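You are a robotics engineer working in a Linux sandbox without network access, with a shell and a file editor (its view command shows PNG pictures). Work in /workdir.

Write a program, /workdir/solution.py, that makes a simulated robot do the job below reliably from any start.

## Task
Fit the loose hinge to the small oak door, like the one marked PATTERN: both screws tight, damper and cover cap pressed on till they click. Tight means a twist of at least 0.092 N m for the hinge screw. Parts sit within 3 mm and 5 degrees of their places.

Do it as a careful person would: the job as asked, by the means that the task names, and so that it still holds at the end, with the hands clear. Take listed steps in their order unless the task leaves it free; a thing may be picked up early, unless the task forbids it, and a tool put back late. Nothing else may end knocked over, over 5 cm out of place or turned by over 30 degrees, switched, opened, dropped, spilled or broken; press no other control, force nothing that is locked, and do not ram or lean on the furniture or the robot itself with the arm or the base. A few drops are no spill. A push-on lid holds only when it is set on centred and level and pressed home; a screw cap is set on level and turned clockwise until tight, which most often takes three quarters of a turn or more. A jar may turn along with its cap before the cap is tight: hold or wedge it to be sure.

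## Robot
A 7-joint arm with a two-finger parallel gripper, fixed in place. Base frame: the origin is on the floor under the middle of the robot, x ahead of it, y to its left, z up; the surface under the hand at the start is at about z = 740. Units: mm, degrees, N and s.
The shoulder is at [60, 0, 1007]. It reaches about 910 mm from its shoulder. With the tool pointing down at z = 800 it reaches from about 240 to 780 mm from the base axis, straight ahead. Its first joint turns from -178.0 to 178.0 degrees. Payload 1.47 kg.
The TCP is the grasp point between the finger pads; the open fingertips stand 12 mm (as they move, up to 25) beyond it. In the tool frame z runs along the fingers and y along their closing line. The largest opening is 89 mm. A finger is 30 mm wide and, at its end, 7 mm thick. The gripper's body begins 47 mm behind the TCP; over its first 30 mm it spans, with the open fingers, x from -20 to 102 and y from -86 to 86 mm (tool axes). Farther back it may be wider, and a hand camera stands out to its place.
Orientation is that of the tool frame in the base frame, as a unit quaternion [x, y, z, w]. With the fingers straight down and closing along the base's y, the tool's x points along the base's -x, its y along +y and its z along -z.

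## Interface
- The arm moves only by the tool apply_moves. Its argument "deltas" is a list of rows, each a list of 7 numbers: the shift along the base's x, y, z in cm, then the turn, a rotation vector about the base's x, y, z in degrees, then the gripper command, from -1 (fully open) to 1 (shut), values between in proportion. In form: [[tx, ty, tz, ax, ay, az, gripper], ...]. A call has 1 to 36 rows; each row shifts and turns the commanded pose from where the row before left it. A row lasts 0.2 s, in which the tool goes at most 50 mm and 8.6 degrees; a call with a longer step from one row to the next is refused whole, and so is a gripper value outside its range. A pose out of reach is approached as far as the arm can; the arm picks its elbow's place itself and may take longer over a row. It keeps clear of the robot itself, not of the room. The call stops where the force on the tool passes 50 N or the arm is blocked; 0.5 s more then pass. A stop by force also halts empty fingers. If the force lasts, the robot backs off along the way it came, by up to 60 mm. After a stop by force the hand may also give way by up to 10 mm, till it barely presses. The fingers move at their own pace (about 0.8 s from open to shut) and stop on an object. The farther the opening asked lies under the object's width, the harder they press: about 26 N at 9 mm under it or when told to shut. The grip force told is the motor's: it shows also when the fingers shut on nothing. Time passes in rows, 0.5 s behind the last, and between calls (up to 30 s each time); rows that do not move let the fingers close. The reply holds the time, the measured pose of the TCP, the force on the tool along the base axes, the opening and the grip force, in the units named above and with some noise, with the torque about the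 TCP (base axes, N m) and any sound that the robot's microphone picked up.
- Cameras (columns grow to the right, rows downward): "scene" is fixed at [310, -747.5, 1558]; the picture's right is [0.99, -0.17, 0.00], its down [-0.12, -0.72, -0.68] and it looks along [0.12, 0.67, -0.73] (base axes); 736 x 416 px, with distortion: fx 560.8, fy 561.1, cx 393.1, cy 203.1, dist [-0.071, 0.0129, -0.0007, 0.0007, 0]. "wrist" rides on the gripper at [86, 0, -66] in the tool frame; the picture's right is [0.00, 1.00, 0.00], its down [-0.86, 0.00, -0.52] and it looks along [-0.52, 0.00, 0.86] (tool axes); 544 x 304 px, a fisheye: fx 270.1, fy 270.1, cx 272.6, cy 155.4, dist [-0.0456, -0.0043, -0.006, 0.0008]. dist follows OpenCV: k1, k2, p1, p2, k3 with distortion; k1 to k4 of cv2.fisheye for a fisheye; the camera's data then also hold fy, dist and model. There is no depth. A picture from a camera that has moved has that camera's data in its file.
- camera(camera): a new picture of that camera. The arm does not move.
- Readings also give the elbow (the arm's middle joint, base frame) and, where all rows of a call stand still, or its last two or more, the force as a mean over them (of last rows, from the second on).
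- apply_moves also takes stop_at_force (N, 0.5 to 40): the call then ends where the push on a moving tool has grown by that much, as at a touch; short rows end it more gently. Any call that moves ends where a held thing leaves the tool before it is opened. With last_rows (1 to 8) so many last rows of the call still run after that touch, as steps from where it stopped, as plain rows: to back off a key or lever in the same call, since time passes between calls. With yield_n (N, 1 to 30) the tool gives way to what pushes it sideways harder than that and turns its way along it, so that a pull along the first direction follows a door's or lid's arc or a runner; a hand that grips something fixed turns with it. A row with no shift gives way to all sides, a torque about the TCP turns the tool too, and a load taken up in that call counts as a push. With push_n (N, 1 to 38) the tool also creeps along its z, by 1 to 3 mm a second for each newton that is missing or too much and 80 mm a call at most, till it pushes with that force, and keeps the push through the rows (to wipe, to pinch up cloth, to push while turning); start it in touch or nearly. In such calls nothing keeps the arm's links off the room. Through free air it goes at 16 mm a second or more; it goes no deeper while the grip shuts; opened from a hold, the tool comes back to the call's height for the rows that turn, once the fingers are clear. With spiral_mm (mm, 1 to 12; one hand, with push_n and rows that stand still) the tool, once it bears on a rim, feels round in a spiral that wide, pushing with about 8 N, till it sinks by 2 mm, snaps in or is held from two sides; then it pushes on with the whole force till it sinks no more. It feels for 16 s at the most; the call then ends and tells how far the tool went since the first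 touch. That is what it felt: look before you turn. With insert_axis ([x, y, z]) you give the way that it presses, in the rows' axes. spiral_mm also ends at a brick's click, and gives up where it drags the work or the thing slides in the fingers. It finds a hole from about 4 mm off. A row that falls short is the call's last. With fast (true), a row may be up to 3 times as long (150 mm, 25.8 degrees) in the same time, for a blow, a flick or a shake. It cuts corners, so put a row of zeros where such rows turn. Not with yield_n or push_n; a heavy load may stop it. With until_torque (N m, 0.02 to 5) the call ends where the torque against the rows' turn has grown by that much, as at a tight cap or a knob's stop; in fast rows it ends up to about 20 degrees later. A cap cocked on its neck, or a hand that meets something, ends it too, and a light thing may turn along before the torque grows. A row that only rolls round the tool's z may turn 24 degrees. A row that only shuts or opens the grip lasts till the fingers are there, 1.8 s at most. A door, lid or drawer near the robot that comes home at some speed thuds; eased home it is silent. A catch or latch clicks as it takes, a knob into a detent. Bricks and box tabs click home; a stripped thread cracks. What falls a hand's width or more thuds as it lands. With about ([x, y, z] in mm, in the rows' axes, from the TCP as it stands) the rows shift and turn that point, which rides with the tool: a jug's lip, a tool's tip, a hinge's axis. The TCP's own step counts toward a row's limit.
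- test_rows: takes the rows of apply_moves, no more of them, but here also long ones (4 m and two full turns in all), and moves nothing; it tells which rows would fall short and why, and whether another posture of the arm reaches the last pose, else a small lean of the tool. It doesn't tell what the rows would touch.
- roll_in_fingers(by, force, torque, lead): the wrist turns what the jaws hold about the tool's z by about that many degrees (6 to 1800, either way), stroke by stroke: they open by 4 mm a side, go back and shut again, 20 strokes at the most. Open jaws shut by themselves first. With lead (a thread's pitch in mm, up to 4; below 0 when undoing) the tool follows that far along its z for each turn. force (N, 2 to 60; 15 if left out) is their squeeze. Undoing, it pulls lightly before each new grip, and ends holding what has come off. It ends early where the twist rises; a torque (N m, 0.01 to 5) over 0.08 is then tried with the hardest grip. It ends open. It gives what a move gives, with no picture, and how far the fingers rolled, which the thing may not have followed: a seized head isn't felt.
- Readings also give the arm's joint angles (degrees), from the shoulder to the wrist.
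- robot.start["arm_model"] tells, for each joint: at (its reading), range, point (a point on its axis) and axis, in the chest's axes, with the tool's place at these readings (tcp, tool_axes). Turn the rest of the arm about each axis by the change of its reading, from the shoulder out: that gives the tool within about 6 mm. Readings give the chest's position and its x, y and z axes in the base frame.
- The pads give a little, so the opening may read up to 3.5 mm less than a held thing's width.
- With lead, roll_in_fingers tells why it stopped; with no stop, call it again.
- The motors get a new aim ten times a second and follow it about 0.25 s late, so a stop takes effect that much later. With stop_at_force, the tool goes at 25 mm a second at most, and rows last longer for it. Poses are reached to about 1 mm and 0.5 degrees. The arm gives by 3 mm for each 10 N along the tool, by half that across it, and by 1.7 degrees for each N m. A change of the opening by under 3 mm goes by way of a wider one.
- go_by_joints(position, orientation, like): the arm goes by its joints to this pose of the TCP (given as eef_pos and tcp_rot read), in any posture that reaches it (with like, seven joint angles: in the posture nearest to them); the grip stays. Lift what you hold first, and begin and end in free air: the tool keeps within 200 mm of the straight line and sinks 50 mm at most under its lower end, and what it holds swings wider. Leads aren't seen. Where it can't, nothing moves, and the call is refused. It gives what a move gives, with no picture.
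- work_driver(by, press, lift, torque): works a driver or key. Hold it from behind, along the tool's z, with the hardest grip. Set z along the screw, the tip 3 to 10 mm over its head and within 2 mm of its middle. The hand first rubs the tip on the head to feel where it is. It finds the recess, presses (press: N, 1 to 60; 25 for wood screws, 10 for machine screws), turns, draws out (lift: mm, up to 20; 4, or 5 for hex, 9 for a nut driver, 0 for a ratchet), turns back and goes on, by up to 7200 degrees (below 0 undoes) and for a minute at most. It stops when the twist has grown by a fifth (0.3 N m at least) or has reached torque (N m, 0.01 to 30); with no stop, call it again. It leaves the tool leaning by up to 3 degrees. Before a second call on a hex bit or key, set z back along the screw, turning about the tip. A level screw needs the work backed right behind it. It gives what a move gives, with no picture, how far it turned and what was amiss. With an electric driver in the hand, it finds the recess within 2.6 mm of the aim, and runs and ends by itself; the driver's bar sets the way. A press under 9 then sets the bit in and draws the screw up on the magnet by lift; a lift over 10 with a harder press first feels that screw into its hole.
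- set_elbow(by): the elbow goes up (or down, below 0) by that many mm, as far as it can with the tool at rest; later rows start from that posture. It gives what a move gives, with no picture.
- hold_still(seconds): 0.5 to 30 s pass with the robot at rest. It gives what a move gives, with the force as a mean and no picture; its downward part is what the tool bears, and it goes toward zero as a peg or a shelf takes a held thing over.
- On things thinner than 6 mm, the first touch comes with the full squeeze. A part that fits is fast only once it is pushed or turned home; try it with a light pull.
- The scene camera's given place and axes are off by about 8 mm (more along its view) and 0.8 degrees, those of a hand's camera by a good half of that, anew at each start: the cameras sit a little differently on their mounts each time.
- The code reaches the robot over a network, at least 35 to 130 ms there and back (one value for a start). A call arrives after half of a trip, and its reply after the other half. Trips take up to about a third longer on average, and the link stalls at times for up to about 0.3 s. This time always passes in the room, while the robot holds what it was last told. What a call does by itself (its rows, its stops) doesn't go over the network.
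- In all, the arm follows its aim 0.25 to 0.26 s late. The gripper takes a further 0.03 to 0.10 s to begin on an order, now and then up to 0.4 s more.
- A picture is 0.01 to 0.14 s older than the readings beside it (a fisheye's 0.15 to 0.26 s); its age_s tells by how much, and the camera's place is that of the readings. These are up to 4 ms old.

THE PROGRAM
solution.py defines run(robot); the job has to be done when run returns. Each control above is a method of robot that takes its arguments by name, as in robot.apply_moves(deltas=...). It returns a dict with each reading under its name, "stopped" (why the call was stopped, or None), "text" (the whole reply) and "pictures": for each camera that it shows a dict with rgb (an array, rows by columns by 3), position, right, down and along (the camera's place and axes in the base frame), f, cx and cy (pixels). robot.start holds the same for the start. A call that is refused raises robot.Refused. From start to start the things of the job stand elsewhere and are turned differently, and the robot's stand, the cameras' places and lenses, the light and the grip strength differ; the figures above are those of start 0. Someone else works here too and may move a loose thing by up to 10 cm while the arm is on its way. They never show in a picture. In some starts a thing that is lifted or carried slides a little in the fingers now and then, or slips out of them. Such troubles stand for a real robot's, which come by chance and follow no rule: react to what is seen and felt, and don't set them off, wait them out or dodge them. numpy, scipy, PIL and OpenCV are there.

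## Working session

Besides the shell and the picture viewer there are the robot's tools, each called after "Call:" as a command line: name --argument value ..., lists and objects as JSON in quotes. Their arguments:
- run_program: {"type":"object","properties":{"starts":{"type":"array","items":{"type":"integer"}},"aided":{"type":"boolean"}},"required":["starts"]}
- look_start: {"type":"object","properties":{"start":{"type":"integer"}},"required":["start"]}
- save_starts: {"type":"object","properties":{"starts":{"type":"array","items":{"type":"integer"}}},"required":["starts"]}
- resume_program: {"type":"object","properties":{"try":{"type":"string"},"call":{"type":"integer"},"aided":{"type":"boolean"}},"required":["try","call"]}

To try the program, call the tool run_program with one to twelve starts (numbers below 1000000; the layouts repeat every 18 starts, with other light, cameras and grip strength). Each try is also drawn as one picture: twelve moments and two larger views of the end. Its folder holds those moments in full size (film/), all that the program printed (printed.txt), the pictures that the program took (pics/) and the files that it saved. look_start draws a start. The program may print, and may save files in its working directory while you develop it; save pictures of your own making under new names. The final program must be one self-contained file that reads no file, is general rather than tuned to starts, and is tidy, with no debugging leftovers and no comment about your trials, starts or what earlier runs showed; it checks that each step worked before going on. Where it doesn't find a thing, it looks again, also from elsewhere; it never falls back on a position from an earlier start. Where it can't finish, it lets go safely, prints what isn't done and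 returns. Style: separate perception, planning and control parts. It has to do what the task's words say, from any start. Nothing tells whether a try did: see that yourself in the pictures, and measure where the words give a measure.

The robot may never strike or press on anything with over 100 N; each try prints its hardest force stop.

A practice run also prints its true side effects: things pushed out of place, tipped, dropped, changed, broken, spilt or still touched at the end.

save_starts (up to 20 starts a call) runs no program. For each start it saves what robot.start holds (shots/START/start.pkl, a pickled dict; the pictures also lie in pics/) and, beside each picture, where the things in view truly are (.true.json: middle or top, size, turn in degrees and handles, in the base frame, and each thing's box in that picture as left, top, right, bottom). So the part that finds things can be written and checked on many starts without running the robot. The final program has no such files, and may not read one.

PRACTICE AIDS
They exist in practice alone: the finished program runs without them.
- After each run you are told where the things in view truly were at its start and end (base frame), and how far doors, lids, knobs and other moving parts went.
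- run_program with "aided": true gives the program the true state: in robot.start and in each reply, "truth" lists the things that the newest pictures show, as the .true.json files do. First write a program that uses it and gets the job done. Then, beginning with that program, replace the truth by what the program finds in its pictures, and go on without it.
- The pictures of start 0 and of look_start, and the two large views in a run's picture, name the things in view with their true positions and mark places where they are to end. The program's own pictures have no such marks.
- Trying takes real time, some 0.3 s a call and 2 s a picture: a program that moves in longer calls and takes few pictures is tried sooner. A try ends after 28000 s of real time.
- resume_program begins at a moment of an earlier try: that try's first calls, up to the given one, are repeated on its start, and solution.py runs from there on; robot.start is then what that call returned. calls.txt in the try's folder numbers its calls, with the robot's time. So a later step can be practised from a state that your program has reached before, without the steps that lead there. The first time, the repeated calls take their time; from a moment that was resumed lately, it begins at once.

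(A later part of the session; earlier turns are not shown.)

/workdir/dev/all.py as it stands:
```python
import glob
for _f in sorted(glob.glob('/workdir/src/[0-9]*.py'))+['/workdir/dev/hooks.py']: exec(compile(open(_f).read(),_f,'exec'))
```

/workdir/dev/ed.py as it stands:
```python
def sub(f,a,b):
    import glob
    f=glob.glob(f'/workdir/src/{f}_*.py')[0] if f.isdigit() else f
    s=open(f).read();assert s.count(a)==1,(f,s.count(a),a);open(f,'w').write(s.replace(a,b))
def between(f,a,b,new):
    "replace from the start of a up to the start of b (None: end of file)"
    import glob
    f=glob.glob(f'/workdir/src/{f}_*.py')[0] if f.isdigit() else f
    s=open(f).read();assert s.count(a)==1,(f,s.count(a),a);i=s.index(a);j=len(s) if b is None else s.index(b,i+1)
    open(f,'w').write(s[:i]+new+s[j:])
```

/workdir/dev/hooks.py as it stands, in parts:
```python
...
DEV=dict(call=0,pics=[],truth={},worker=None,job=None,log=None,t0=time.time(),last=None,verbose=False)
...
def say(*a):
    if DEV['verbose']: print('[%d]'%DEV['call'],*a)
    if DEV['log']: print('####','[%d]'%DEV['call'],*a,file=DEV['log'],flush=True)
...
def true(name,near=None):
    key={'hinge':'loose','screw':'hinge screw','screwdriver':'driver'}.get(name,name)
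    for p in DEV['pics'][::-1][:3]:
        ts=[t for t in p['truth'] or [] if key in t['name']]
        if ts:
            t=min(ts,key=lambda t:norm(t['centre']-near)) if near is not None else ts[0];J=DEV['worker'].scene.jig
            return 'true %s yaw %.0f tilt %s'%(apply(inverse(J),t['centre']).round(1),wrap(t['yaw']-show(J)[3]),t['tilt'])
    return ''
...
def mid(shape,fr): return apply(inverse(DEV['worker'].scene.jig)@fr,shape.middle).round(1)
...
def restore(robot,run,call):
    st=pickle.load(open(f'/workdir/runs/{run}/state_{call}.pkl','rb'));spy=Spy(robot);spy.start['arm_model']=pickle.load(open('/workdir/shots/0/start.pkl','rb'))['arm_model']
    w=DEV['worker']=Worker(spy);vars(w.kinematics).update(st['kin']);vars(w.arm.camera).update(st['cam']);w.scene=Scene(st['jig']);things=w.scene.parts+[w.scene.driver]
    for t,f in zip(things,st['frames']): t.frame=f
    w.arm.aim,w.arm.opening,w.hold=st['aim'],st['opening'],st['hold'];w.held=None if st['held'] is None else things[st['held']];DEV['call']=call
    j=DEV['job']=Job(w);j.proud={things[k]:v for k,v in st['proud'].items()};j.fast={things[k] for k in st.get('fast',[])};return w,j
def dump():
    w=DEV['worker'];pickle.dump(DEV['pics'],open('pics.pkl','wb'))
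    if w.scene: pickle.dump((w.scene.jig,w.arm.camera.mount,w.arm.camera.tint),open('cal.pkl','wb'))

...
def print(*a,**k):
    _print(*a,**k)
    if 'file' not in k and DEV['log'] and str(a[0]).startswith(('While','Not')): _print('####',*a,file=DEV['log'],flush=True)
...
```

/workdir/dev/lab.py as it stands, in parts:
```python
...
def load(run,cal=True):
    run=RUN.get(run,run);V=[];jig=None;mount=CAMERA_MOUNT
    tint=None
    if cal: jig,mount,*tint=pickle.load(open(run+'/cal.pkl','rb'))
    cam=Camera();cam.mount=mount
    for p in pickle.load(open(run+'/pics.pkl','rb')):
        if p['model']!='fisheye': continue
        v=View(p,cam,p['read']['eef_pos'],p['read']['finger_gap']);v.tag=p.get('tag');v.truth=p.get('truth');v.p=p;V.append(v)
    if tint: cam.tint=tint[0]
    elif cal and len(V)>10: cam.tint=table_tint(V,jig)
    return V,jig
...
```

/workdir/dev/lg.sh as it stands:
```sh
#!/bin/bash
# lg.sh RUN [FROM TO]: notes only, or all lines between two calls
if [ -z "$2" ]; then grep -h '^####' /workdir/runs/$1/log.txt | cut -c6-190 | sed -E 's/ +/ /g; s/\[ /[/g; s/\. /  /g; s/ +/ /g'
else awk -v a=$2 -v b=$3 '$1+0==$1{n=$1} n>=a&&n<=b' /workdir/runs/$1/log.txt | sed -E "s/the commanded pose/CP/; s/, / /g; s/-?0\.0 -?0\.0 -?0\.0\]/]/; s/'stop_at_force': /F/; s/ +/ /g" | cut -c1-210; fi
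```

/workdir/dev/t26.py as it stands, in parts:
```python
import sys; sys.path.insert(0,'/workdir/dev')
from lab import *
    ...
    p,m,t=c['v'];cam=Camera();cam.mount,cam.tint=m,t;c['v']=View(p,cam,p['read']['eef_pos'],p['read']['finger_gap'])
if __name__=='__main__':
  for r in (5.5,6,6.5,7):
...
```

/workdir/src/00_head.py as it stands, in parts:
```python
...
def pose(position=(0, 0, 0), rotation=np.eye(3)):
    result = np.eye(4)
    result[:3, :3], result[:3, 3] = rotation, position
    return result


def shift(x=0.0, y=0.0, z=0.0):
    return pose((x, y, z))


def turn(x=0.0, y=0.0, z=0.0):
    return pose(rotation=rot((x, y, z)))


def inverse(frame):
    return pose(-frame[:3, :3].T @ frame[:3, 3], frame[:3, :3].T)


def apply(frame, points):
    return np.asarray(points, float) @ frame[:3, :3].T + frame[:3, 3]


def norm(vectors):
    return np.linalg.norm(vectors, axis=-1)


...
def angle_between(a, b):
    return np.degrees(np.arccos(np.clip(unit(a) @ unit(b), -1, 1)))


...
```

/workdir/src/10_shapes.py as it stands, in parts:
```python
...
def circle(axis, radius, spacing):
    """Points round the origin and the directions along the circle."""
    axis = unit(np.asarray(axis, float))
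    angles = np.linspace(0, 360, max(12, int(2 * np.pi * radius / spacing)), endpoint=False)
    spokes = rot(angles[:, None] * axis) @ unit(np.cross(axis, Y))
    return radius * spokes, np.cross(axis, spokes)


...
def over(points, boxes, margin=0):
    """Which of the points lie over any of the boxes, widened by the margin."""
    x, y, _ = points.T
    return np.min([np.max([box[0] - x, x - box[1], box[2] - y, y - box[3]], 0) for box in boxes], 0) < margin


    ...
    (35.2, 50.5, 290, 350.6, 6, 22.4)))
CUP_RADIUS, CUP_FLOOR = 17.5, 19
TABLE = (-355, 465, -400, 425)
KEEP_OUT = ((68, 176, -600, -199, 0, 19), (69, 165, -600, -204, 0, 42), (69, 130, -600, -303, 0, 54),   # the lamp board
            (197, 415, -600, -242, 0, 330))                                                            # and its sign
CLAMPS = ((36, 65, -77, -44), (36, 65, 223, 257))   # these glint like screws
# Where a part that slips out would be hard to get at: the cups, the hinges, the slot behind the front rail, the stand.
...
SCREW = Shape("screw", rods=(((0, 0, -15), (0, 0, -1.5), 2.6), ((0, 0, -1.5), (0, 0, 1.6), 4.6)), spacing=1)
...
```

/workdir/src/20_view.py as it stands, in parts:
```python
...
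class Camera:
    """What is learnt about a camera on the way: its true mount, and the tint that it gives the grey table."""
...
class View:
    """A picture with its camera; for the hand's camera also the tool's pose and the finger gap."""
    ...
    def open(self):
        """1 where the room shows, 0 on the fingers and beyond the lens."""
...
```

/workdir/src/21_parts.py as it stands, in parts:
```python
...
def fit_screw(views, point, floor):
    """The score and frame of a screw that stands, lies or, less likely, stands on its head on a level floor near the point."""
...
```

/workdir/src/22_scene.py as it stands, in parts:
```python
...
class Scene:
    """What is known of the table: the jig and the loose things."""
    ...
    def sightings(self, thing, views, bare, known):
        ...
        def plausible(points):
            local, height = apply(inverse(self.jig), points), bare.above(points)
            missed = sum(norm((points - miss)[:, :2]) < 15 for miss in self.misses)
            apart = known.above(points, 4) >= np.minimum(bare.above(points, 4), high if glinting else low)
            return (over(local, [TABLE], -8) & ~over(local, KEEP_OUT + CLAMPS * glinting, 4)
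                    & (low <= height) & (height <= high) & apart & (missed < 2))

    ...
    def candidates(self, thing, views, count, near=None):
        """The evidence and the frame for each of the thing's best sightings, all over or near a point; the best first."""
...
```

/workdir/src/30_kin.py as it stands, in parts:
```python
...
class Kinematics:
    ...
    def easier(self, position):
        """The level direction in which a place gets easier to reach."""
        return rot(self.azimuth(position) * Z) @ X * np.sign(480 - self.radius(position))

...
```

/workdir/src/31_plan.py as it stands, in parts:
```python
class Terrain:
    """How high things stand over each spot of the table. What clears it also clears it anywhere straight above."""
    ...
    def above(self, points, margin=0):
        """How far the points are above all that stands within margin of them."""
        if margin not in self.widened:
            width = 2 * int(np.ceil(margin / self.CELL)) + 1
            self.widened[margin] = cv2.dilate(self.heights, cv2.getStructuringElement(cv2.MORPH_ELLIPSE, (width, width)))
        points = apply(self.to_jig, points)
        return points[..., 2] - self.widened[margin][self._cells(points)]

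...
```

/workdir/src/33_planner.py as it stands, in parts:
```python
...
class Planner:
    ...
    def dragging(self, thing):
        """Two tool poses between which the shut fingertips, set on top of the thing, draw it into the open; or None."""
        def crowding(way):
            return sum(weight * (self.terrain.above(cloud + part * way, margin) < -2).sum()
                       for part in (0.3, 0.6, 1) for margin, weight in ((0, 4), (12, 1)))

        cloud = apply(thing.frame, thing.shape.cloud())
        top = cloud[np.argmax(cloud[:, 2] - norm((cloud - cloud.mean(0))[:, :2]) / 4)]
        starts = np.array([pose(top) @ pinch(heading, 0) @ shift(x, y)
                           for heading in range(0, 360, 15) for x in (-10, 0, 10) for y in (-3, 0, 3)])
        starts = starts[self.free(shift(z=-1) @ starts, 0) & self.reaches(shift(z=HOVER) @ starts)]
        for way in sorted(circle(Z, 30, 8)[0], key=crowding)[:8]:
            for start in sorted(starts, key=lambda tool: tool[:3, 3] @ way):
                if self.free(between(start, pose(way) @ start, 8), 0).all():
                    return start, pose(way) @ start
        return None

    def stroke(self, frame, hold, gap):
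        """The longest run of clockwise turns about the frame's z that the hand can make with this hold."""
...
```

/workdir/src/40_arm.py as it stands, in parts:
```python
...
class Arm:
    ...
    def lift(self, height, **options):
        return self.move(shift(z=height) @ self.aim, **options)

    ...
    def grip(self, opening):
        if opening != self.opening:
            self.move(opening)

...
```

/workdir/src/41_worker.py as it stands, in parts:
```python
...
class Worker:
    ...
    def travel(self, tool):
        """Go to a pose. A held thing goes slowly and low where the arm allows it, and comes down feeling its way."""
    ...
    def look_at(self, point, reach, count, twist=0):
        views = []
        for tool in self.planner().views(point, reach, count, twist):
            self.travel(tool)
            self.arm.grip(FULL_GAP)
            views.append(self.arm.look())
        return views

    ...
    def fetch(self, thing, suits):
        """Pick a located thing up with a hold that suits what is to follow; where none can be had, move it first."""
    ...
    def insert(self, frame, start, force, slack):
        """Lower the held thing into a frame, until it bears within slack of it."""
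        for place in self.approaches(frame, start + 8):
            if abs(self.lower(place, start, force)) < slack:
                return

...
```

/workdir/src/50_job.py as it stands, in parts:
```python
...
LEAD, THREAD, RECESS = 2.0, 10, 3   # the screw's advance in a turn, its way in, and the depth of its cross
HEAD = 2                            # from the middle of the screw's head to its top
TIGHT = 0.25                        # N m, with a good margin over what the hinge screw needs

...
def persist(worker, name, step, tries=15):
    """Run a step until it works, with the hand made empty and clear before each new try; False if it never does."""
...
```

```bash
cd /workdir && for r in $(ls runs | grep -E '^0(3[0-9]|4[0-9])_'); do [ -f runs/$r/log.txt ] && dev/lg.sh $r | grep -A2 -E 'screw: it slipped' | grep -E 'examine screw' | head -4 | sed "s/^/$r /"; done
```

```text
035_start29 [111] examine screw at [25 9 35.] none true [120.3 -36 33.9] yaw 41 tilt 74
038_start37 [139] examine screw at [6 24 38.] none true [47.9 -10.3 35 ] yaw -96 tilt 78
038_start56 [207] examine screw at [-134 -126 5.] none true [-160.2 -14.7 2.8] yaw -7 tilt 79
038_start56 [252] examine screw at [29 45 35.] 2.08 [3 80 -0.] mid [27.5 61.1 34.3] true [28.7 61.3 33.8] yaw 84 tilt 79
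043_start46 [181] examine screw at [83 -142 8.] 2.11 [0 0 0.] mid [82.4 -142.3 8.3] true [82.7 -141.2 8 ] yaw -38 tilt 0
043_start46 [202] examine screw at [82 -142 8.] 2.07 [0 0 0.] mid [82.3 -142.1 8.3] true [82.7 -141.2 8 ] yaw -38 tilt 0
043_start46 [252] examine screw at [6 -24 37.] 1.43 [7 80 -0.] mid [12 -21.3 34.3] true [12.6 -20.3 35 ] yaw 103 tilt 87
044_start57 [158] examine screw at [6 23 38.] 1.94 [143 80 0.] mid [-1.4 29 34.3] true [-1.2 29.8 35.2] yaw -116 tilt 87
044_start64 [197] examine screw at [6 -24 38.] none true [6.9 -23.4 39 ] yaw 20 tilt 0
044_start64 [858] examine screw at [26 -267 8.] 1.05 [-6 0 0.] mid [25.5 -267.6 8.3] true [6.9 -23.4 39 ] yaw 20 tilt 0
044_start64 [1956] examine screw at [31 -258 8.] 0.71 [-150 80 0.] mid [31.4 -255.7 3.9] true [6.9 -23.4 39 ] yaw 20 tilt 0
```

```bash
cd /workdir && cp -r src src_old5 && python3 - <<'E'
import sys; sys.path.insert(0,'dev')
from ed import *
sub('10','''CLAMPS = ((36, 65, -77, -44), (36, 65, 223, 257))   # these glint like screws''',
 '''GLINTING = ((36, 65, -77, -44), (36, 65, 223, 257), (-18, 16, 150, 210))   # the clamps and the pattern's flange''')
sub('22','''            apart = known.above(points, 4) >= np.minimum(bare.above(points, 4), high if glinting else low)
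            return (over(local, [TABLE], -8) & ~over(local, KEEP_OUT + CLAMPS * glinting, 4)''',
'''            apart = known.above(points, 4) >= np.minimum(bare.above(points, 4) - FLANGE * glinting, high if glinting else low)
            return (over(local, [TABLE], -8) & ~over(local, KEEP_OUT + GLINTING * glinting, 4)''')
sub('10','''CUP_RADIUS, CUP_FLOOR = 17.5, 19
''','''CUP_RADIUS, CUP_FLOOR, FLANGE = 17.5, 19, 3.6
''')
E
cat > dev/t27.py <<'E'
import sys; sys.path.insert(0,'/workdir/dev')
from lab import *
from multiprocessing import Pool
def one(a):
    run,calls=a
    if 'start64' in run and '044' in run:
        jig,mount,tint=pickle.load(open(run+'/cal.pkl','rb'));cam=Camera();cam.mount=mount;cam.tint=tint;V=[]
        for p in pickle.load(open('/tmp/p64.pkl','rb')): v=View(p,cam,p['read']['eef_pos'],p['read']['finger_gap']);v.p=p;v.truth=p['truth'];V.append(v)
    else: V,jig=load(run)
    if calls is None:
        calls=[int(l.split('[')[1].split(']')[0]) for l in open(run+'/log.txt') if 'examine hinge at [-3' in l.replace('[ -','[-') and ' 36.]' in l][:1]
    out=[]
    for c in calls:
        views=[v for v in V if v.p['call']<=c][-3:];s=Scene(jig)
        for t,f in zip(s.parts+[s.driver],views[-1].p['frames']): t.frame=f
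        for hole in (24,-24):
            near=apply(jig,(6,hole,38));th=s.screws[1] if c>150 else s.screws[0]
            r=s.candidates(th,views,3,near)
            tr=[apply(inverse(jig),t['centre']).round(1) for t in views[-1].truth if 'hinge screw' in t['name'] and norm(t['centre']-near)<40]
            out.append(f"{run[5:]} {c} {hole} "+' | '.join('%.2f %s t%.0f'%(e,apply(inverse(jig)@f,SCREW.middle).round(1),angle_between(f[:3,2],Z)) for e,f in r)+f' TRUE {tr}')
    return out
if __name__=='__main__':
    cv2.setNumThreads(1)
    jobs=[('runs/044_start64',[197,353]),('runs/043_start46',[252]),('runs/044_start57',[158]),('runs/038_start37',[139])]+[(r,None) for r in sorted(glob.glob('runs/'+sys.argv[1]))]
    for o in Pool(2).imap(one,jobs): print('\n'.join(o))
E
time python3 dev/t27.py '043_*'
```

```text
044_start64 197 24  TRUE [array([ 5.9, 24.6, 30. ])]
044_start64 197 -24 2.20 [  5.8 -24.6  38.7] t0 TRUE [array([  6.9, -23.4,  39. ])]
044_start64 353 24  TRUE [array([ 5.9, 24.6, 30. ])]
044_start64 353 -24 2.07 [  5.9 -24.4  38.7] t0 TRUE [array([  6.9, -23.4,  39. ])]
043_start46 252 24  TRUE [array([ 5.6, 24.7, 31. ])]
043_start46 252 -24 1.64 [ 12.  -21.3  34.3] t80 | 1.43 [ 12.  -21.3  34.3] t80 TRUE [array([ 12.6, -20.3,  35. ])]
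044_start57 158 24 2.00 [-1.5 29.2 34.3] t80 TRUE [array([-1.2, 29.8, 35.2])]
044_start57 158 -24 1.84 [  6.2 -28.7  34.3] t80 TRUE []
038_start37 139 24 1.81 [ 7.6 27.9 34.3] t80 TRUE []
038_start37 139 -24 1.73 [  5.8 -29.2  34.3] t80 TRUE []
043_start43 80 24 1.75 [ 7.4 28.2 34.3] t80 TRUE []
043_start43 80 -24 1.91 [  7.6 -28.6  34.3] t80 TRUE []
043_start44 79 24 1.56 [ 6.9 28.1 34.3] t80 TRUE []
043_start44 79 -24 1.39 [  7.2 -23.8  34.3] t80 TRUE []
043_start45 86 24 1.69 [ 7.3 28.1 34.3] t80 TRUE []
043_start45 86 -24 2.05 [  7.  -28.6  34.3] t80 TRUE []
043_start46 98 24 0.97 [ 6.1 28.1 34.3] t80 TRUE []
043_start46 98 -24 1.17 [ -1.7 -18.2  34.3] t80 | 0.92 [-10.3 -14.8  34.3] t80 TRUE []
043_start47 120 24 1.09 [ 6.2 27.9 34.3] t80 TRUE []
043_start47 120 -24 1.13 [  6.6 -28.6  34.3] t80 TRUE []
043_start48 298 24  TRUE [array([ 6.7, 24.4, 28.2])]
043_start48 298 -24 1.73 [  6.1 -25.1  34.3] t80 TRUE [array([  6.8, -23.6,  28.2])]
043_start49 101 24 1.60 [ 7.  27.7 34.3] t80 TRUE []
043_start49 101 -24 1.68 [  7.2 -29.   34.3] t80 TRUE []
043_start50 302 24  TRUE [array([ 6. , 24. , 27.6])]
043_start50 302 -24 1.88 [  5.6 -25.6  34.3] t80 TRUE [array([  6. , -24.1,  27.6])]
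043_start51 82 24 1.20 [ 6.2 28.  34.3] t80 TRUE []
043_start51 82 -24 1.14 [  5.8 -29.1  34.3] t80 TRUE []
043_start52 295 24  TRUE [array([ 5.8, 23.9, 27.7])]
043_start52 295 -24 1.92 [ 12.7 -18.1  34.3] t80 TRUE [array([  5.8, -24.1,  27.7])]
043_start53 80 24 2.00 [ 6.9 28.  34.3] t80 TRUE []
043_start53 80 -24 1.67 [  7.2 -28.5  34.3] t80 TRUE []
043_start54 107 24 1.95 [ 6.4 27.7 34.3] t80 TRUE []
043_start54 107 -24 1.91 [  6.8 -28.9  34.3] t80 TRUE []
real	0m10.658s
user	0m20.138s
sys	0m0.492s
```

```bash
cd /workdir && rm -r src && cp -r src_old5 src && ls runs/044_start5[5-9]/state* runs/044_start6[0-6]/state* | tr '\n' ' ' && cat > dev/e_drop.py <<'E'
exec(open('/workdir/dev/all.py').read())
def drops(robot,run,call,k,n=14):
    w,j=restore(robot,run,call);DEV['verbose']=0
    screw=w.scene.screws[k];hole=j.holes[screw];rng=np.random.default_rng(call)
    point=hole[:3,3];J=w.scene.jig
    def truth(near):
        ts=[t for p in DEV['pics'][-3:] for t in p['truth'] if 'hinge screw' in t['name'] and (k==0 or norm(t['centre']-apply(J,(6,24,30)))>4)]
        return min(ts,key=lambda t:norm(t['centre']-near))
    w.look_at(point,155,3);say('REF');print('ref',DEV['call'])
    w.locate(screw)
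    def locate(thing):
        views=w.look_at(thing.middle,155,3);t=truth(thing.middle);c=np.array(t['centre'],float)
        if norm(c-thing.middle)>25: views=w.look_at(c,155,3)
        thing.frame=fit_screw(views,c,c[2]-(8.3 if t['tilt']<30 or t['tilt']>150 else 3.9))[1]
        if norm(thing.middle-c)>3: print('  bad fit',mid(SCREW,thing.frame));thing.frame=pose(c-thing.middle)@thing.frame
    w.locate=locate
    def once():
        locate(screw)
        planner,mouth=w.planner(screw),shift(z=THREAD)@hole
        w.fetch(screw, lambda hold: len(planner.stroke(mouth, hold, 18)) > 5)
        turns = planner.stroke(mouth, w.hold, 18)
        off=np.r_[rng.normal(0,4,2),rng.choice([3,3,8,14])]
        w.travel(pose(off)@mouth@turn(z=turns[0])@w.hold)
        w.arm.grip(20);w.held=None;w.arm.lift(20)
        w.look_at(point,155,3);t=truth(point)
        say('DROP',true('screw',np.array(t['centre'])));print(DEV['call'],off.round(),apply(inverse(J),t['centre']).round(1),t['tilt'])
        screw.frame=pose(t['centre'])@shift(z=6.7)
    try:
        for i in range(n):
            if not persist(w,'drop',once,5): break
    except Exception: traceback.print_exc(file=__import__('sys').stdout,limit=-3)
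    dump()
E
cat > solution.py <<'E'
exec(open('/workdir/dev/e_drop.py').read())
def run(robot): drops(robot,'044_start64',133,1)
E
```

```text
runs/044_start55/state_125.pkl runs/044_start55/state_189.pkl runs/044_start55/state_282.pkl runs/044_start55/state_306.pkl runs/044_start55/state_318.pkl runs/044_start55/state_350.pkl runs/044_start55/state_409.pkl runs/044_start55/state_46.pkl runs/044_start55/state_82.pkl runs/044_start57/state_1049.pkl runs/044_start57/state_1069.pkl runs/044_start57/state_1079.pkl runs/044_start57/state_1111.pkl runs/044_start57/state_1148.pkl runs/044_start57/state_122.pkl runs/044_start57/state_217.pkl runs/044_start57/state_280.pkl runs/044_start57/state_46.pkl runs/044_start58/state_107.pkl runs/044_start58/state_157.pkl runs/044_start58/state_212.pkl runs/044_start58/state_286.pkl runs/044_start58/state_310.pkl runs/044_start58/state_320.pkl runs/044_start58/state_353.pkl runs/044_start58/state_390.pkl runs/044_start58/state_45.pkl runs/044_start59/state_135.pkl runs/044_start59/state_189.pkl runs/044_start59/state_262.pkl runs/044_start59/state_282.pkl runs/044_start59/state_292.pkl runs/044_start59/state_324.pkl runs/044_start59/state_361.pkl runs/044_start59/state_45.pkl runs/044_start59/state_81.pkl runs/044_start60/state_129.pkl runs/044_start60/state_185.pkl runs/044_start60/state_266.pkl runs/044_start60/state_286.pkl runs/044_start60/state_298.pkl runs/044_start60/state_329.pkl runs/044_start60/state_365.pkl runs/044_start60/state_46.pkl runs/044_start60/state_80.pkl runs/044_start61/state_100.pkl runs/044_start61/state_154.pkl runs/044_start61/state_209.pkl runs/044_start61/state_345.pkl runs/044_start61/state_365.pkl runs/044_start61/state_377.pkl runs/044_start61/state_431.pkl runs/044_start61/state_45.pkl runs/044_start61/state_632.pkl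 runs/044_start62/state_130.pkl runs/044_start62/state_184.pkl runs/044_start62/state_274.pkl runs/044_start62/state_296.pkl runs/044_start62/state_306.pkl runs/044_start62/state_339.pkl runs/044_start62/state_376.pkl runs/044_start62/state_45.pkl runs/044_start62/state_81.pkl runs/044_start63/state_154.pkl runs/044_start63/state_295.pkl runs/044_start63/state_378.pkl runs/044_start63/state_400.pkl runs/044_start63/state_410.pkl runs/044_start63/state_442.pkl runs/044_start63/state_45.pkl runs/044_start63/state_477.pkl runs/044_start63/state_97.pkl runs/044_start64/state_133.pkl runs/044_start64/state_46.pkl runs/044_start64/state_4748.pkl runs/044_start64/state_83.pkl runs/044_start65/state_131.pkl runs/044_start65/state_190.pkl runs/044_start65/state_277.pkl runs/044_start65/state_299.pkl runs/044_start65/state_309.pkl runs/044_start65/state_341.pkl runs/044_start65/state_375.pkl runs/044_start65/state_45.pkl runs/044_start65/state_81.pkl runs/044_start66/state_136.pkl runs/044_start66/state_208.pkl runs/044_start66/state_281.pkl runs/044_start66/state_301.pkl runs/044_start66/state_311.pkl runs/044_start66/state_345.pkl runs/044_start66/state_382.pkl runs/044_start66/state_45.pkl runs/044_start66/state_81.pkl 
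```

Call:
resume_program --try "044_start64" --call 133 --aided true

```text
start 64: the program ran to its end; ended at 893 s after 454 calls; force stops 0; side effects: flap screw2 on the floor; picture: runs/045_start64/film.png
truly, at the start (base frame, mm): loose cup hinge middle [352.0, -51.0, 751.0], turned -33.0 degrees; hinge screw middle [395.0, -155.0, 748.0], turned -116.0 degrees; hinge screw middle [637.0, -317.0, 748.0], turned -38.0 degrees; clip-on damper middle [417.0, 163.0, 750.0], turned -32.0 degrees; hinge cover cap middle [486.0, 184.0, 746.0], turned -177.0 degrees
truly, at the end (base frame, mm): loose cup hinge middle [518.0, -175.0, 776.0], turned -90.0 degrees; hinge screw middle [560.0, -151.0, 770.0], turned -88.0 degrees; clip-on damper middle [417.0, 163.0, 750.0], turned -32.0 degrees; hinge cover cap middle [486.0, 184.0, 746.0], turned -177.0 degrees; orange cross screwdriver middle [589.0, -306.0, 833.0], turned -2.0 degrees; yellow plug middle [562.0, -391.0, 746.0], turned -176.0 degrees
ref 147
231 [-6.  0.  3.] [ -0.1 -23.4  41. ] 0
266 [-5.  6.  3.] [  9.9 -17.4  36. ] 79
  bad fit [ 14.7 -10.4  36. ]
While trying to drop: the screw is no longer where it was.
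While trying to drop: the screw does not come to lie well.
  bad fit [-351.8  -73.8    7.4]
While trying to drop: the screw does not come to lie well.
  bad fit [-352.5  -72.5    7.4]
While trying to drop: the screw is no longer where it was.
  return _methods._mean(a, axis=axis, dtype=dtype,
  ret = ret.dtype.type(ret / rcount)
  bad fit [ 171.3 -157.1 -732. ]
While trying to drop: the screw cannot be gripped where it is.
```

```bash
cd /workdir && dev/lg.sh 045_start64 | sed -n '1,200p' | cut -c1-150 | head -80
```

```text
[147] REF
[161] examine screw at [83 -143 8.] 1.90 [3 0 0.] mid [82.6 -142.5 8.3] true [83 -141.4 8 ] yaw -38 tilt 0
[162] == drop clock 292.1 real 133
[176] grip screw None
[176] grip screw None
[176] grip screw None
[176] grip screw (array([12.7, -0.6, 13 , -30 , 0 , -12 ]), 9, 6, 72)
[182] shows screw True 0.68 mid [82.5 -141.9 8 ] true [83 -141.4 8 ] yaw -38 tilt 0
[190] lower screw -0.7 [0.37 -0.27] 
[203] grip screw (array([5.2, 3 , 18.5, -150 , 0 , 0 ]), 9, 12, -7)
[209] shows screw True 0.47 mid [103.1 -122.2 8 ] true [104 -121.4 8 ] yaw -4 tilt 0
[231] DROP true [-0.1 -23.4 41 ] yaw -92 tilt 0
[232] == drop clock 384.1 real 185
[241] grip screw (array([4.2, -4.2, 18.5, -45 , 0 , -0 ]), 9, 12, -10)
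[245] shows screw True 0.71 mid [-0.5 -24.6 41 ] true [-0.1 -23.4 41 ] yaw -92 tilt 0
[266] DROP true [9.9 -17.4 36 ] yaw -34 tilt 79
[267] == drop clock 422.1 real 208
[276] grip screw None
[276] grip screw None
[276] grip screw None
[276] grip screw (array([-21.9, 6 , 7.2, -163.2, 79.6, 28.5]), 9, 6, 72)
[280] shows screw False 0.09 mid [9.9 -17.4 36 ] true [9.9 -17.4 36 ] yaw -34 tilt 79
While trying to drop: the screw is no longer where it was.
[305] grip screw None
[305] grip screw None
[305] grip screw None
[305] grip screw (array([-26.5, -5.5, 1.3, -11.1, -59.4, 23.7]), 9, 6, 88)
[311] shows screw False 0.18 mid [8.5 -17.9 36 ] true [9.9 -17.4 36 ] yaw -34 tilt 79
[334] lower screw -1.1 [1.24 -0.48] 
[348] grip screw None
[348] grip screw None
[348] grip screw None
[348] grip screw None
[364] grip screw None
[364] grip screw None
[364] grip screw None
[364] grip screw None
[380] grip screw None
[380] grip screw None
[380] grip screw None
[380] grip screw None
[396] grip screw None
[396] grip screw None
[396] grip screw None
[396] grip screw None
[412] grip screw None
[412] grip screw None
[412] grip screw None
[412] grip screw None
While trying to drop: the screw does not come to lie well.
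[439] grip screw None
[439] grip screw None
[439] grip screw None
[439] grip screw None
[455] grip screw None
[455] grip screw None
[455] grip screw None
[455] grip screw None
[471] grip screw None
[471] grip screw None
[471] grip screw None
[471] grip screw None
[487] grip screw None
[487] grip screw None
[487] grip screw None
[487] grip screw None
[503] grip screw None
[503] grip screw None
[503] grip screw None
[503] grip screw None
[519] grip screw None
[519] grip screw None
[519] grip screw None
[519] grip screw None
While trying to drop: the screw does not come to lie well.
[546] grip screw (array([3 , -5.2, 18.5, -60 , 0 , -0 ]), 9, 12, -10)
[550] shows screw False 0.10 mid [-349 -77.6 3 ] true [-349 -77.6 3 ] yaw 20 tilt 79
While trying to drop: the screw is no longer where it was.
[571] grip screw None
[571] grip screw None
```

```bash
cd /workdir && dev/lg.sh 045_start64 324 372 | cut -c1-170; cat > /tmp/a.py <<'E'
import sys; sys.path.insert(0,'/workdir/dev')
from lab import *
V,jig=load('runs/045_start64')
last=None
for v in V:
    ts=[(apply(inverse(jig),t['centre']).round(1).tolist(),t['tilt']) for t in v.truth if 'hinge screw' in t['name'] and norm(t['centre']-apply(jig,(6,24,30)))>4]
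    if ts and ts!=last: print(v.p['call'],ts, apply(inverse(jig)@v.p['frames'][4],SCREW.middle).round(1));last=ts
E
python3 /tmp/a.py
```

```text
324 483.8 apply 3 [0.0 0.0 100.0 ] -> [-29.5 -3.8 189.7] hd -21 F [0.8 -0.5 -0.1] Mz 0.0 gap 88.8 q [-23 -7 2 144 2 11 -1] 
325 486.2 go_by 1 [0 0 0 0 0 0] -> [14.1 -29.1 189.9] hd 8 F [0.4 -0.4 0.7] Mz 0.01 gap 88.8 q [-22 39 0 67 0 98 -30] 
326 487.4 apply 3 [0.0 0.0 -95.2 ] -> [14.1 -27.2 94.8] hd 8 F [0.8 2.6 0.8] Mz 0.12 gap 88.6 q [-22 43 0 76 0 85 -30] 
327 488.9 apply 1 [0.0 0.0 0.0 ] -> [13.6 -27.5 94.8] hd 8 F [0.22 0.41 0.13] Mz -0.01 gap 15.4 q [-22 42 0 76 0 84 -30] 
328 491.1 apply 8 [-0.6 6.2 -28.4 ] {F6} -> [13.5 -22.1 67.3] hd 8 F [0.9 -0.7 -0.6] Mz -0.03 gap 15.4 q [-22 44 0 78 0 81 -29] 
329 494.1 apply 12 [-0.2 -0.1 -6.4 0.1 -0.0 -0.1] {F3} -> [13.3 -22.2 62.7] hd 8 F [0.4 0.1 1.0] Mz 0.01 gap 15.4 q [-22 44 0 79 0 80 -29] ['stopped in row 12: force r']
330 495.2 apply 1 [0.0 0.0 0.0 ] -> [12.3 -21.7 62.6] hd 8 F [0.12 -0.04 0.49] Mz -0.01 gap 8.8 q [-22 44 0 79 0 80 -30] 
331 496.4 apply 3 [0.0 0.0 12.0 ] -> [12.4 -22.2 74.4] hd 8 F [0.4 0.1 0.0] Mz 0.0 gap 8.8 q [-22 43 0 78 0 82 -30] 
332 501.1 apply 19 [-151.6 -71.1 -32.0 -7.7 0.6 137.6] -> [-137.8 -92.8 42.7] hd 146 F [0.0 -0.8 0.5] Mz -0.01 gap 8.8 q [-39 11 -2 145 -52 9 -136] 
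333 502.1 apply 2 [0.0 0.0 -6.0 ] {F6} -> [-137.8 -92.8 37.1] hd 146 F [0.0 0.2 -0.4] Mz -0.01 gap 8.8 q [-38 12 -3 144 -55 8 -133] 
334 506.1 apply 18 [-0.3 -0.3 -10.2 -0.1 0.1 0.0] {F3} -> [-138.7 -92.4 29.6] hd 146 F [-0.3 0.5 1.0] Mz -0.01 gap 8.8 q [-37 13 -4 144 -58 8 -130] ['stopped in row 18: f
#### [334] lower screw -1.1 [ 1.24 -0.48] 
335 507.1 apply 1 [0.0 0.0 0.0 ] -> [-138.7 -92.8 30.5] hd 146 F [-0.14 -0.56 1.5] Mz 0.05 gap 18.9 q [-37 13 -4 144 -57 8 -130] 
336 508.3 apply 3 [3.2 4.3 31.5 ] -> [-135.6 -88.2 60.6] hd 146 F [0.8 0.4 -0.2] Mz 0.0 gap 18.9 q [-39 7 1 146 -46 12 -140] 
337 513.3 go_by 1 [0 0 0 0 0 0] -> [-145.4 -93.6 70.2] hd -119 F [-0.1 0.6 -0.2] Mz 0.01 gap 18.9 q [-36 7 -3 139 12 29 70] 
338 514.8 apply 1 [0.0 0.0 0.0 ] -> [-145.3 -93.5 70.0] hd -119 F [-0.01 -0.17 -0.04] Mz 0.0 gap 88.5 q [-36 7 -3 139 12 29 70] 
339 515.6 apply 1 [0.0 0.0 0.0 ] -> [-145.3 -93.6 70.0] hd -119 F [0.13 0.22 -0.12] Mz 0.0 gap 88.5 q [-36 7 -3 139 12 29 70] 
341 517.9 go_by 1 [0 0 0 0 0 0] -> [-140.3 -97.2 69.8] hd -37 F [-0.7 0.6 -0.2] Mz 0.02 gap 88.5 q [-40 13 2 128 -1 44 0] 
342 518.6 apply 1 [0.0 0.0 0.0 ] -> [-140.3 -97.1 69.7] hd -38 F [0.13 -0.18 0.22] Mz -0.02 gap 88.5 q [-40 13 2 128 0 44 0] 
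344 519.5 apply 1 [0.0 0.0 12.1 ] -> [-140.1 -97.0 82.3] hd -38 F [-0.1 0.0 -0.1] Mz -0.01 gap 88.5 q [-40 11 2 128 0 45 0] 
345 521.4 go_by 1 [0 0 0 0 0 0] -> [-171.7 -73.2 82.1] hd -38 F [0.1 0.0 0.6] Mz 0.01 gap 88.5 q [-39 -2 2 165 0 -15 0] 
346 522.2 apply 1 [0.0 0.0 -25.0 ] -> [-171.3 -73.1 56.8] hd -38 F [1.4 0.5 -0.7] Mz -0.03 gap 88.5 q [-39 6 2 165 1 -22 -1] 
347 522.9 apply 1 [0.0 0.0 0.0 ] -> [-171.4 -72.9 56.9] hd -38 F [-0.05 -0.15 0.38] Mz -0.03 gap 88.5 q [-39 6 2 165 1 -22 -1] 
#### [348] grip screw None
#### [348] grip screw None
#### [348] grip screw None
#### [348] grip screw None
349 526.2 go_by 1 [0 0 0 0 0 0] -> [-132.9 -96.0 66.0] hd 15 F [0.0 -0.3 -0.4] Mz -0.03 gap 88.5 q [-39 12 2 132 0 36 -52] 
350 528.4 apply 4 [0.0 0.0 -24.0 ] -> [-132.5 -95.9 41.8] hd 15 F [0.8 0.4 0.2] Mz 0.0 gap 0.3 q [-39 15 2 132 0 32 -52] 
351 532.6 apply 21 [0.1 0.0 -12.2 -0.1 0.0 0.0] {F4} -> [-131.8 -96.3 33.1] hd 15 F [-0.4 0.2 0.5] Mz 0.0 gap 0.3 q [-38 16 2 132 -1 31 -51] ['stopped in row 18: force r'
352 533.4 apply 1 [0.0 0.0 -1.2 ] -> [-131.8 -96.3 32.9] hd 15 F [-1.1 1.4 1.9] Mz -0.03 gap 0.3 q [-38 16 2 132 -1 31 -51] 
353 535.9 apply 10 [-30.0 0.0 0.0 ] {F10} -> [-162.9 -96.3 31.5] hd 15 F [0.2 0.5 0.5] Mz 0.0 gap 0.3 q [-40 13 1 138 0 29 -54] 
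354 536.7 apply 1 [0.0 0.0 32.0 ] -> [-161.9 -95.8 64.0] hd 15 F [0.2 0.8 1.0] Mz 0.0 gap 0.3 q [-40 8 1 137 0 34 -54] 
355 537.9 go_by 1 [0 0 0 0 0 0] -> [-159.5 -93.9 69.4] hd 43 F [-0.5 -0.6 -0.5] Mz 0.03 gap 0.3 q [-39 6 1 142 -12 28 -70] 
356 539.4 apply 1 [0.0 0.0 0.0 ] -> [-159.7 -93.9 69.3] hd 43 F [-0.13 -0.03 -0.04] Mz 0.0 gap 88.4 q [-39 6 1 142 -12 28 -70] 
357 540.2 apply 1 [0.0 0.0 0.0 ] -> [-159.7 -93.9 69.3] hd 43 F [-0.13 0.08 0.27] Mz 0.0 gap 88.4 q [-39 6 1 142 -12 28 -70] 
359 542.4 go_by 1 [0 0 0 0 0 0] -> [-154.8 -98.7 69.6] hd -39 F [0.5 -0.1 -0.4] Mz -0.02 gap 88.4 q [-34 12 -5 130 1 43 -1] 
360 543.2 apply 1 [0.0 0.0 0.0 ] -> [-155.0 -98.6 69.4] hd -39 F [-0.06 -0.09 0.4] Mz 0.0 gap 88.4 q [-34 12 -5 130 1 43 -1] 
362 545.4 go_by 1 [0 0 0 0 0 0] -> [-186.0 -73.9 57.0] hd -39 F [1.0 0.2 -0.1] Mz -0.01 gap 88.4 q [-45 4 6 167 1 -22 -1] 
363 546.2 apply 1 [0.0 0.0 0.0 ] -> [-185.7 -74.0 57.1] hd -39 F [0.11 0.26 0.33] Mz -0.01 gap 88.4 q [-45 4 6 167 1 -22 -1] 
#### [364] grip screw None
#### [364] grip screw None
#### [364] grip screw None
#### [364] grip screw None
365 549.4 go_by 1 [0 0 0 0 0 0] -> [-150.7 -87.1 65.5] hd 15 F [0.8 -0.4 0.9] Mz -0.02 gap 88.4 q [-41 9 4 136 -1 35 -52] 
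366 551.6 apply 4 [0.0 0.0 -24.0 ] -> [-150.5 -86.6 41.1] hd 15 F [0.3 0.4 0.2] Mz 0.02 gap 0.1 q [-37 12 0 137 0 31 -52] 
367 556.1 apply 21 [0.1 -0.0 -11.8 -0.0 -0.1 0.0] {F4} -> [-150.1 -86.7 33.1] hd 15 F [-0.3 0.5 1.1] Mz 0.0 gap 0.1 q [-37 14 0 137 0 29 -52] ['stopped in row 20: force r
368 556.8 apply 1 [0.0 0.0 -1.2 ] -> [-150.0 -86.7 33.0] hd 15 F [-0.7 0.1 2.6] Mz 0.01 gap 0.1 q [-37 14 0 137 0 29 -52] 
369 559.4 apply 10 [-30.0 0.0 0.0 ] {F10} -> [-180.2 -87.3 32.9] hd 15 F [1.0 -0.2 2.2] Mz -0.01 gap 0.1 q [-39 10 -1 142 1 28 -55] 
370 560.3 apply 1 [0.0 0.0 32.0 ] -> [-180.0 -86.6 63.2] hd 15 F [0.1 0.6 -0.2] Mz -0.02 gap 0.1 q [-38 5 -1 141 0 33 -55] 
371 563.6 go_by 1 [0 0 0 0 0 0] -> [-179.9 -86.1 69.7] hd -121 F [-0.5 0.2 -0.3] Mz 0.02 gap 0.1 q [-32 2 -9 145 12 28 70] 
372 565.2 apply 1 [0.0 0.0 0.0 ] -> [-179.1 -86.8 70.4] hd -121 F [-0.01 -0.09 0.12] Mz 0.0 gap 89.0 q [-32 2 -9 145 12 28 70] 
139 [([83.0, -141.4, 8.0], 0)] [  82.5 -142.6    8.3]
197 [([104.0, -121.4, 8.0], 0)] [ 104.  -122.3    7.6]
223 [([-0.1, -23.4, 41.0], 0)] [ 103.1 -122.2    8. ]
258 [([9.9, -17.4, 36.0], 79)] [ -0.5 -24.6  41. ]
340 [([-140.0, -97.5, 3.0], 79)] [-139.8  -97.4    2.8]
358 [([-159.0, -89.5, 3.0], 79)] [-154.8  -98.5    2.8]
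374 [([-185.0, -92.5, 3.0], 79)] [-174.1  -90.6    3.5]
390 [([-199.0, -87.5, 3.0], 79)] [-200.9  -94.1    2.6]
406 [([-223.0, -89.5, 3.0], 79)] [-215.   -87.9    3.7]
422 [([-247.0, -91.5, 3.0], 79)] [-238.9  -90.2    3.6]
449 [([-260.0, -85.5, 3.0], 79)] [-263.   -93.2    2.9]
465 [([-281.0, -88.5, 3.0], 79)] [-275.5  -86.5    3.6]
481 [([-302.0, -88.5, 3.0], 79)] [-297.   -89.1    3.5]
497 [([-316.0, -82.6, 3.0], 79)] [-317.9  -89.3    2.7]
513 [([-328.0, -75.6, 3.0], 79)] [-331.5  -83.8    3.2]
529 [([-349.0, -77.6, 3.0], 79)] [-343.1  -76.6    3.7]
581 [([181.0, -147.3, -732.0], 180)] [-364.8  -78.1    2.6]
```

```bash
cd /workdir && python3 - <<'E'
import sys; sys.path.insert(0,'dev')
from ed import *
sub('33','''        for way in sorted(circle(Z, 30, 8)[0], key=crowding)[:8]:''','''        for way in sorted(circle(Z, 30, 8)[0], key=lambda way: (crowding(way), -way @ self.kinematics.easier(top)))[:8]:''')
sub('dev/e_drop.py',"c[2]-(8.3 if t['tilt']<30 or t['tilt']>150 else 3.9))[1]","c[2]-min(Terrain(J).above(c),8.3 if t['tilt']<30 or t['tilt']>150 else 3.))[1]")
E
```

```text
(no output)
```

Call:
resume_program --try "044_start64" --call 133 --aided true

```text
start 64: the program ran to its end; ended at 399 s after 125 calls; force stops 0; side effects: none; picture: runs/046_start64/film.png
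truly, at the start (base frame, mm): loose cup hinge middle [352.0, -51.0, 751.0], turned -33.0 degrees; hinge screw middle [395.0, -155.0, 748.0], turned -116.0 degrees; hinge screw middle [637.0, -317.0, 748.0], turned -38.0 degrees; clip-on damper middle [417.0, 163.0, 750.0], turned -32.0 degrees; hinge cover cap middle [486.0, 184.0, 746.0], turned -177.0 degrees
truly, at the end (base frame, mm): loose cup hinge middle [518.0, -175.0, 776.0], turned -90.0 degrees; hinge screw middle [560.0, -151.0, 770.0], turned -88.0 degrees; hinge screw middle [637.0, -317.0, 748.0], turned -38.0 degrees; clip-on damper middle [417.0, 163.0, 750.0], turned -32.0 degrees; hinge cover cap middle [486.0, 184.0, 746.0], turned -177.0 degrees; orange cross screwdriver middle [589.0, -304.0, 833.0], turned 53.0 degrees; yellow plug middle [562.0, -391.0, 746.0], turned -176.0 degrees; red plug middle [563.0, -450.0, 746.0], turned -135.0 degrees; red link lead middle [505.0, -562.0, 743.0]; red plug middle [566.0, -674.0, 746.0], turned 143.0 degrees; wiring chart middle [859.0, -635.0, 873.0], turned -90.0 degrees
ref 147
While trying to drop: it slipped out of the fingers.
While trying to drop: there is no clear way for the arm.
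While trying to drop: there is no clear way for the arm.
While trying to drop: there is no clear way for the arm.
While trying to drop: it slipped out of the fingers.
```

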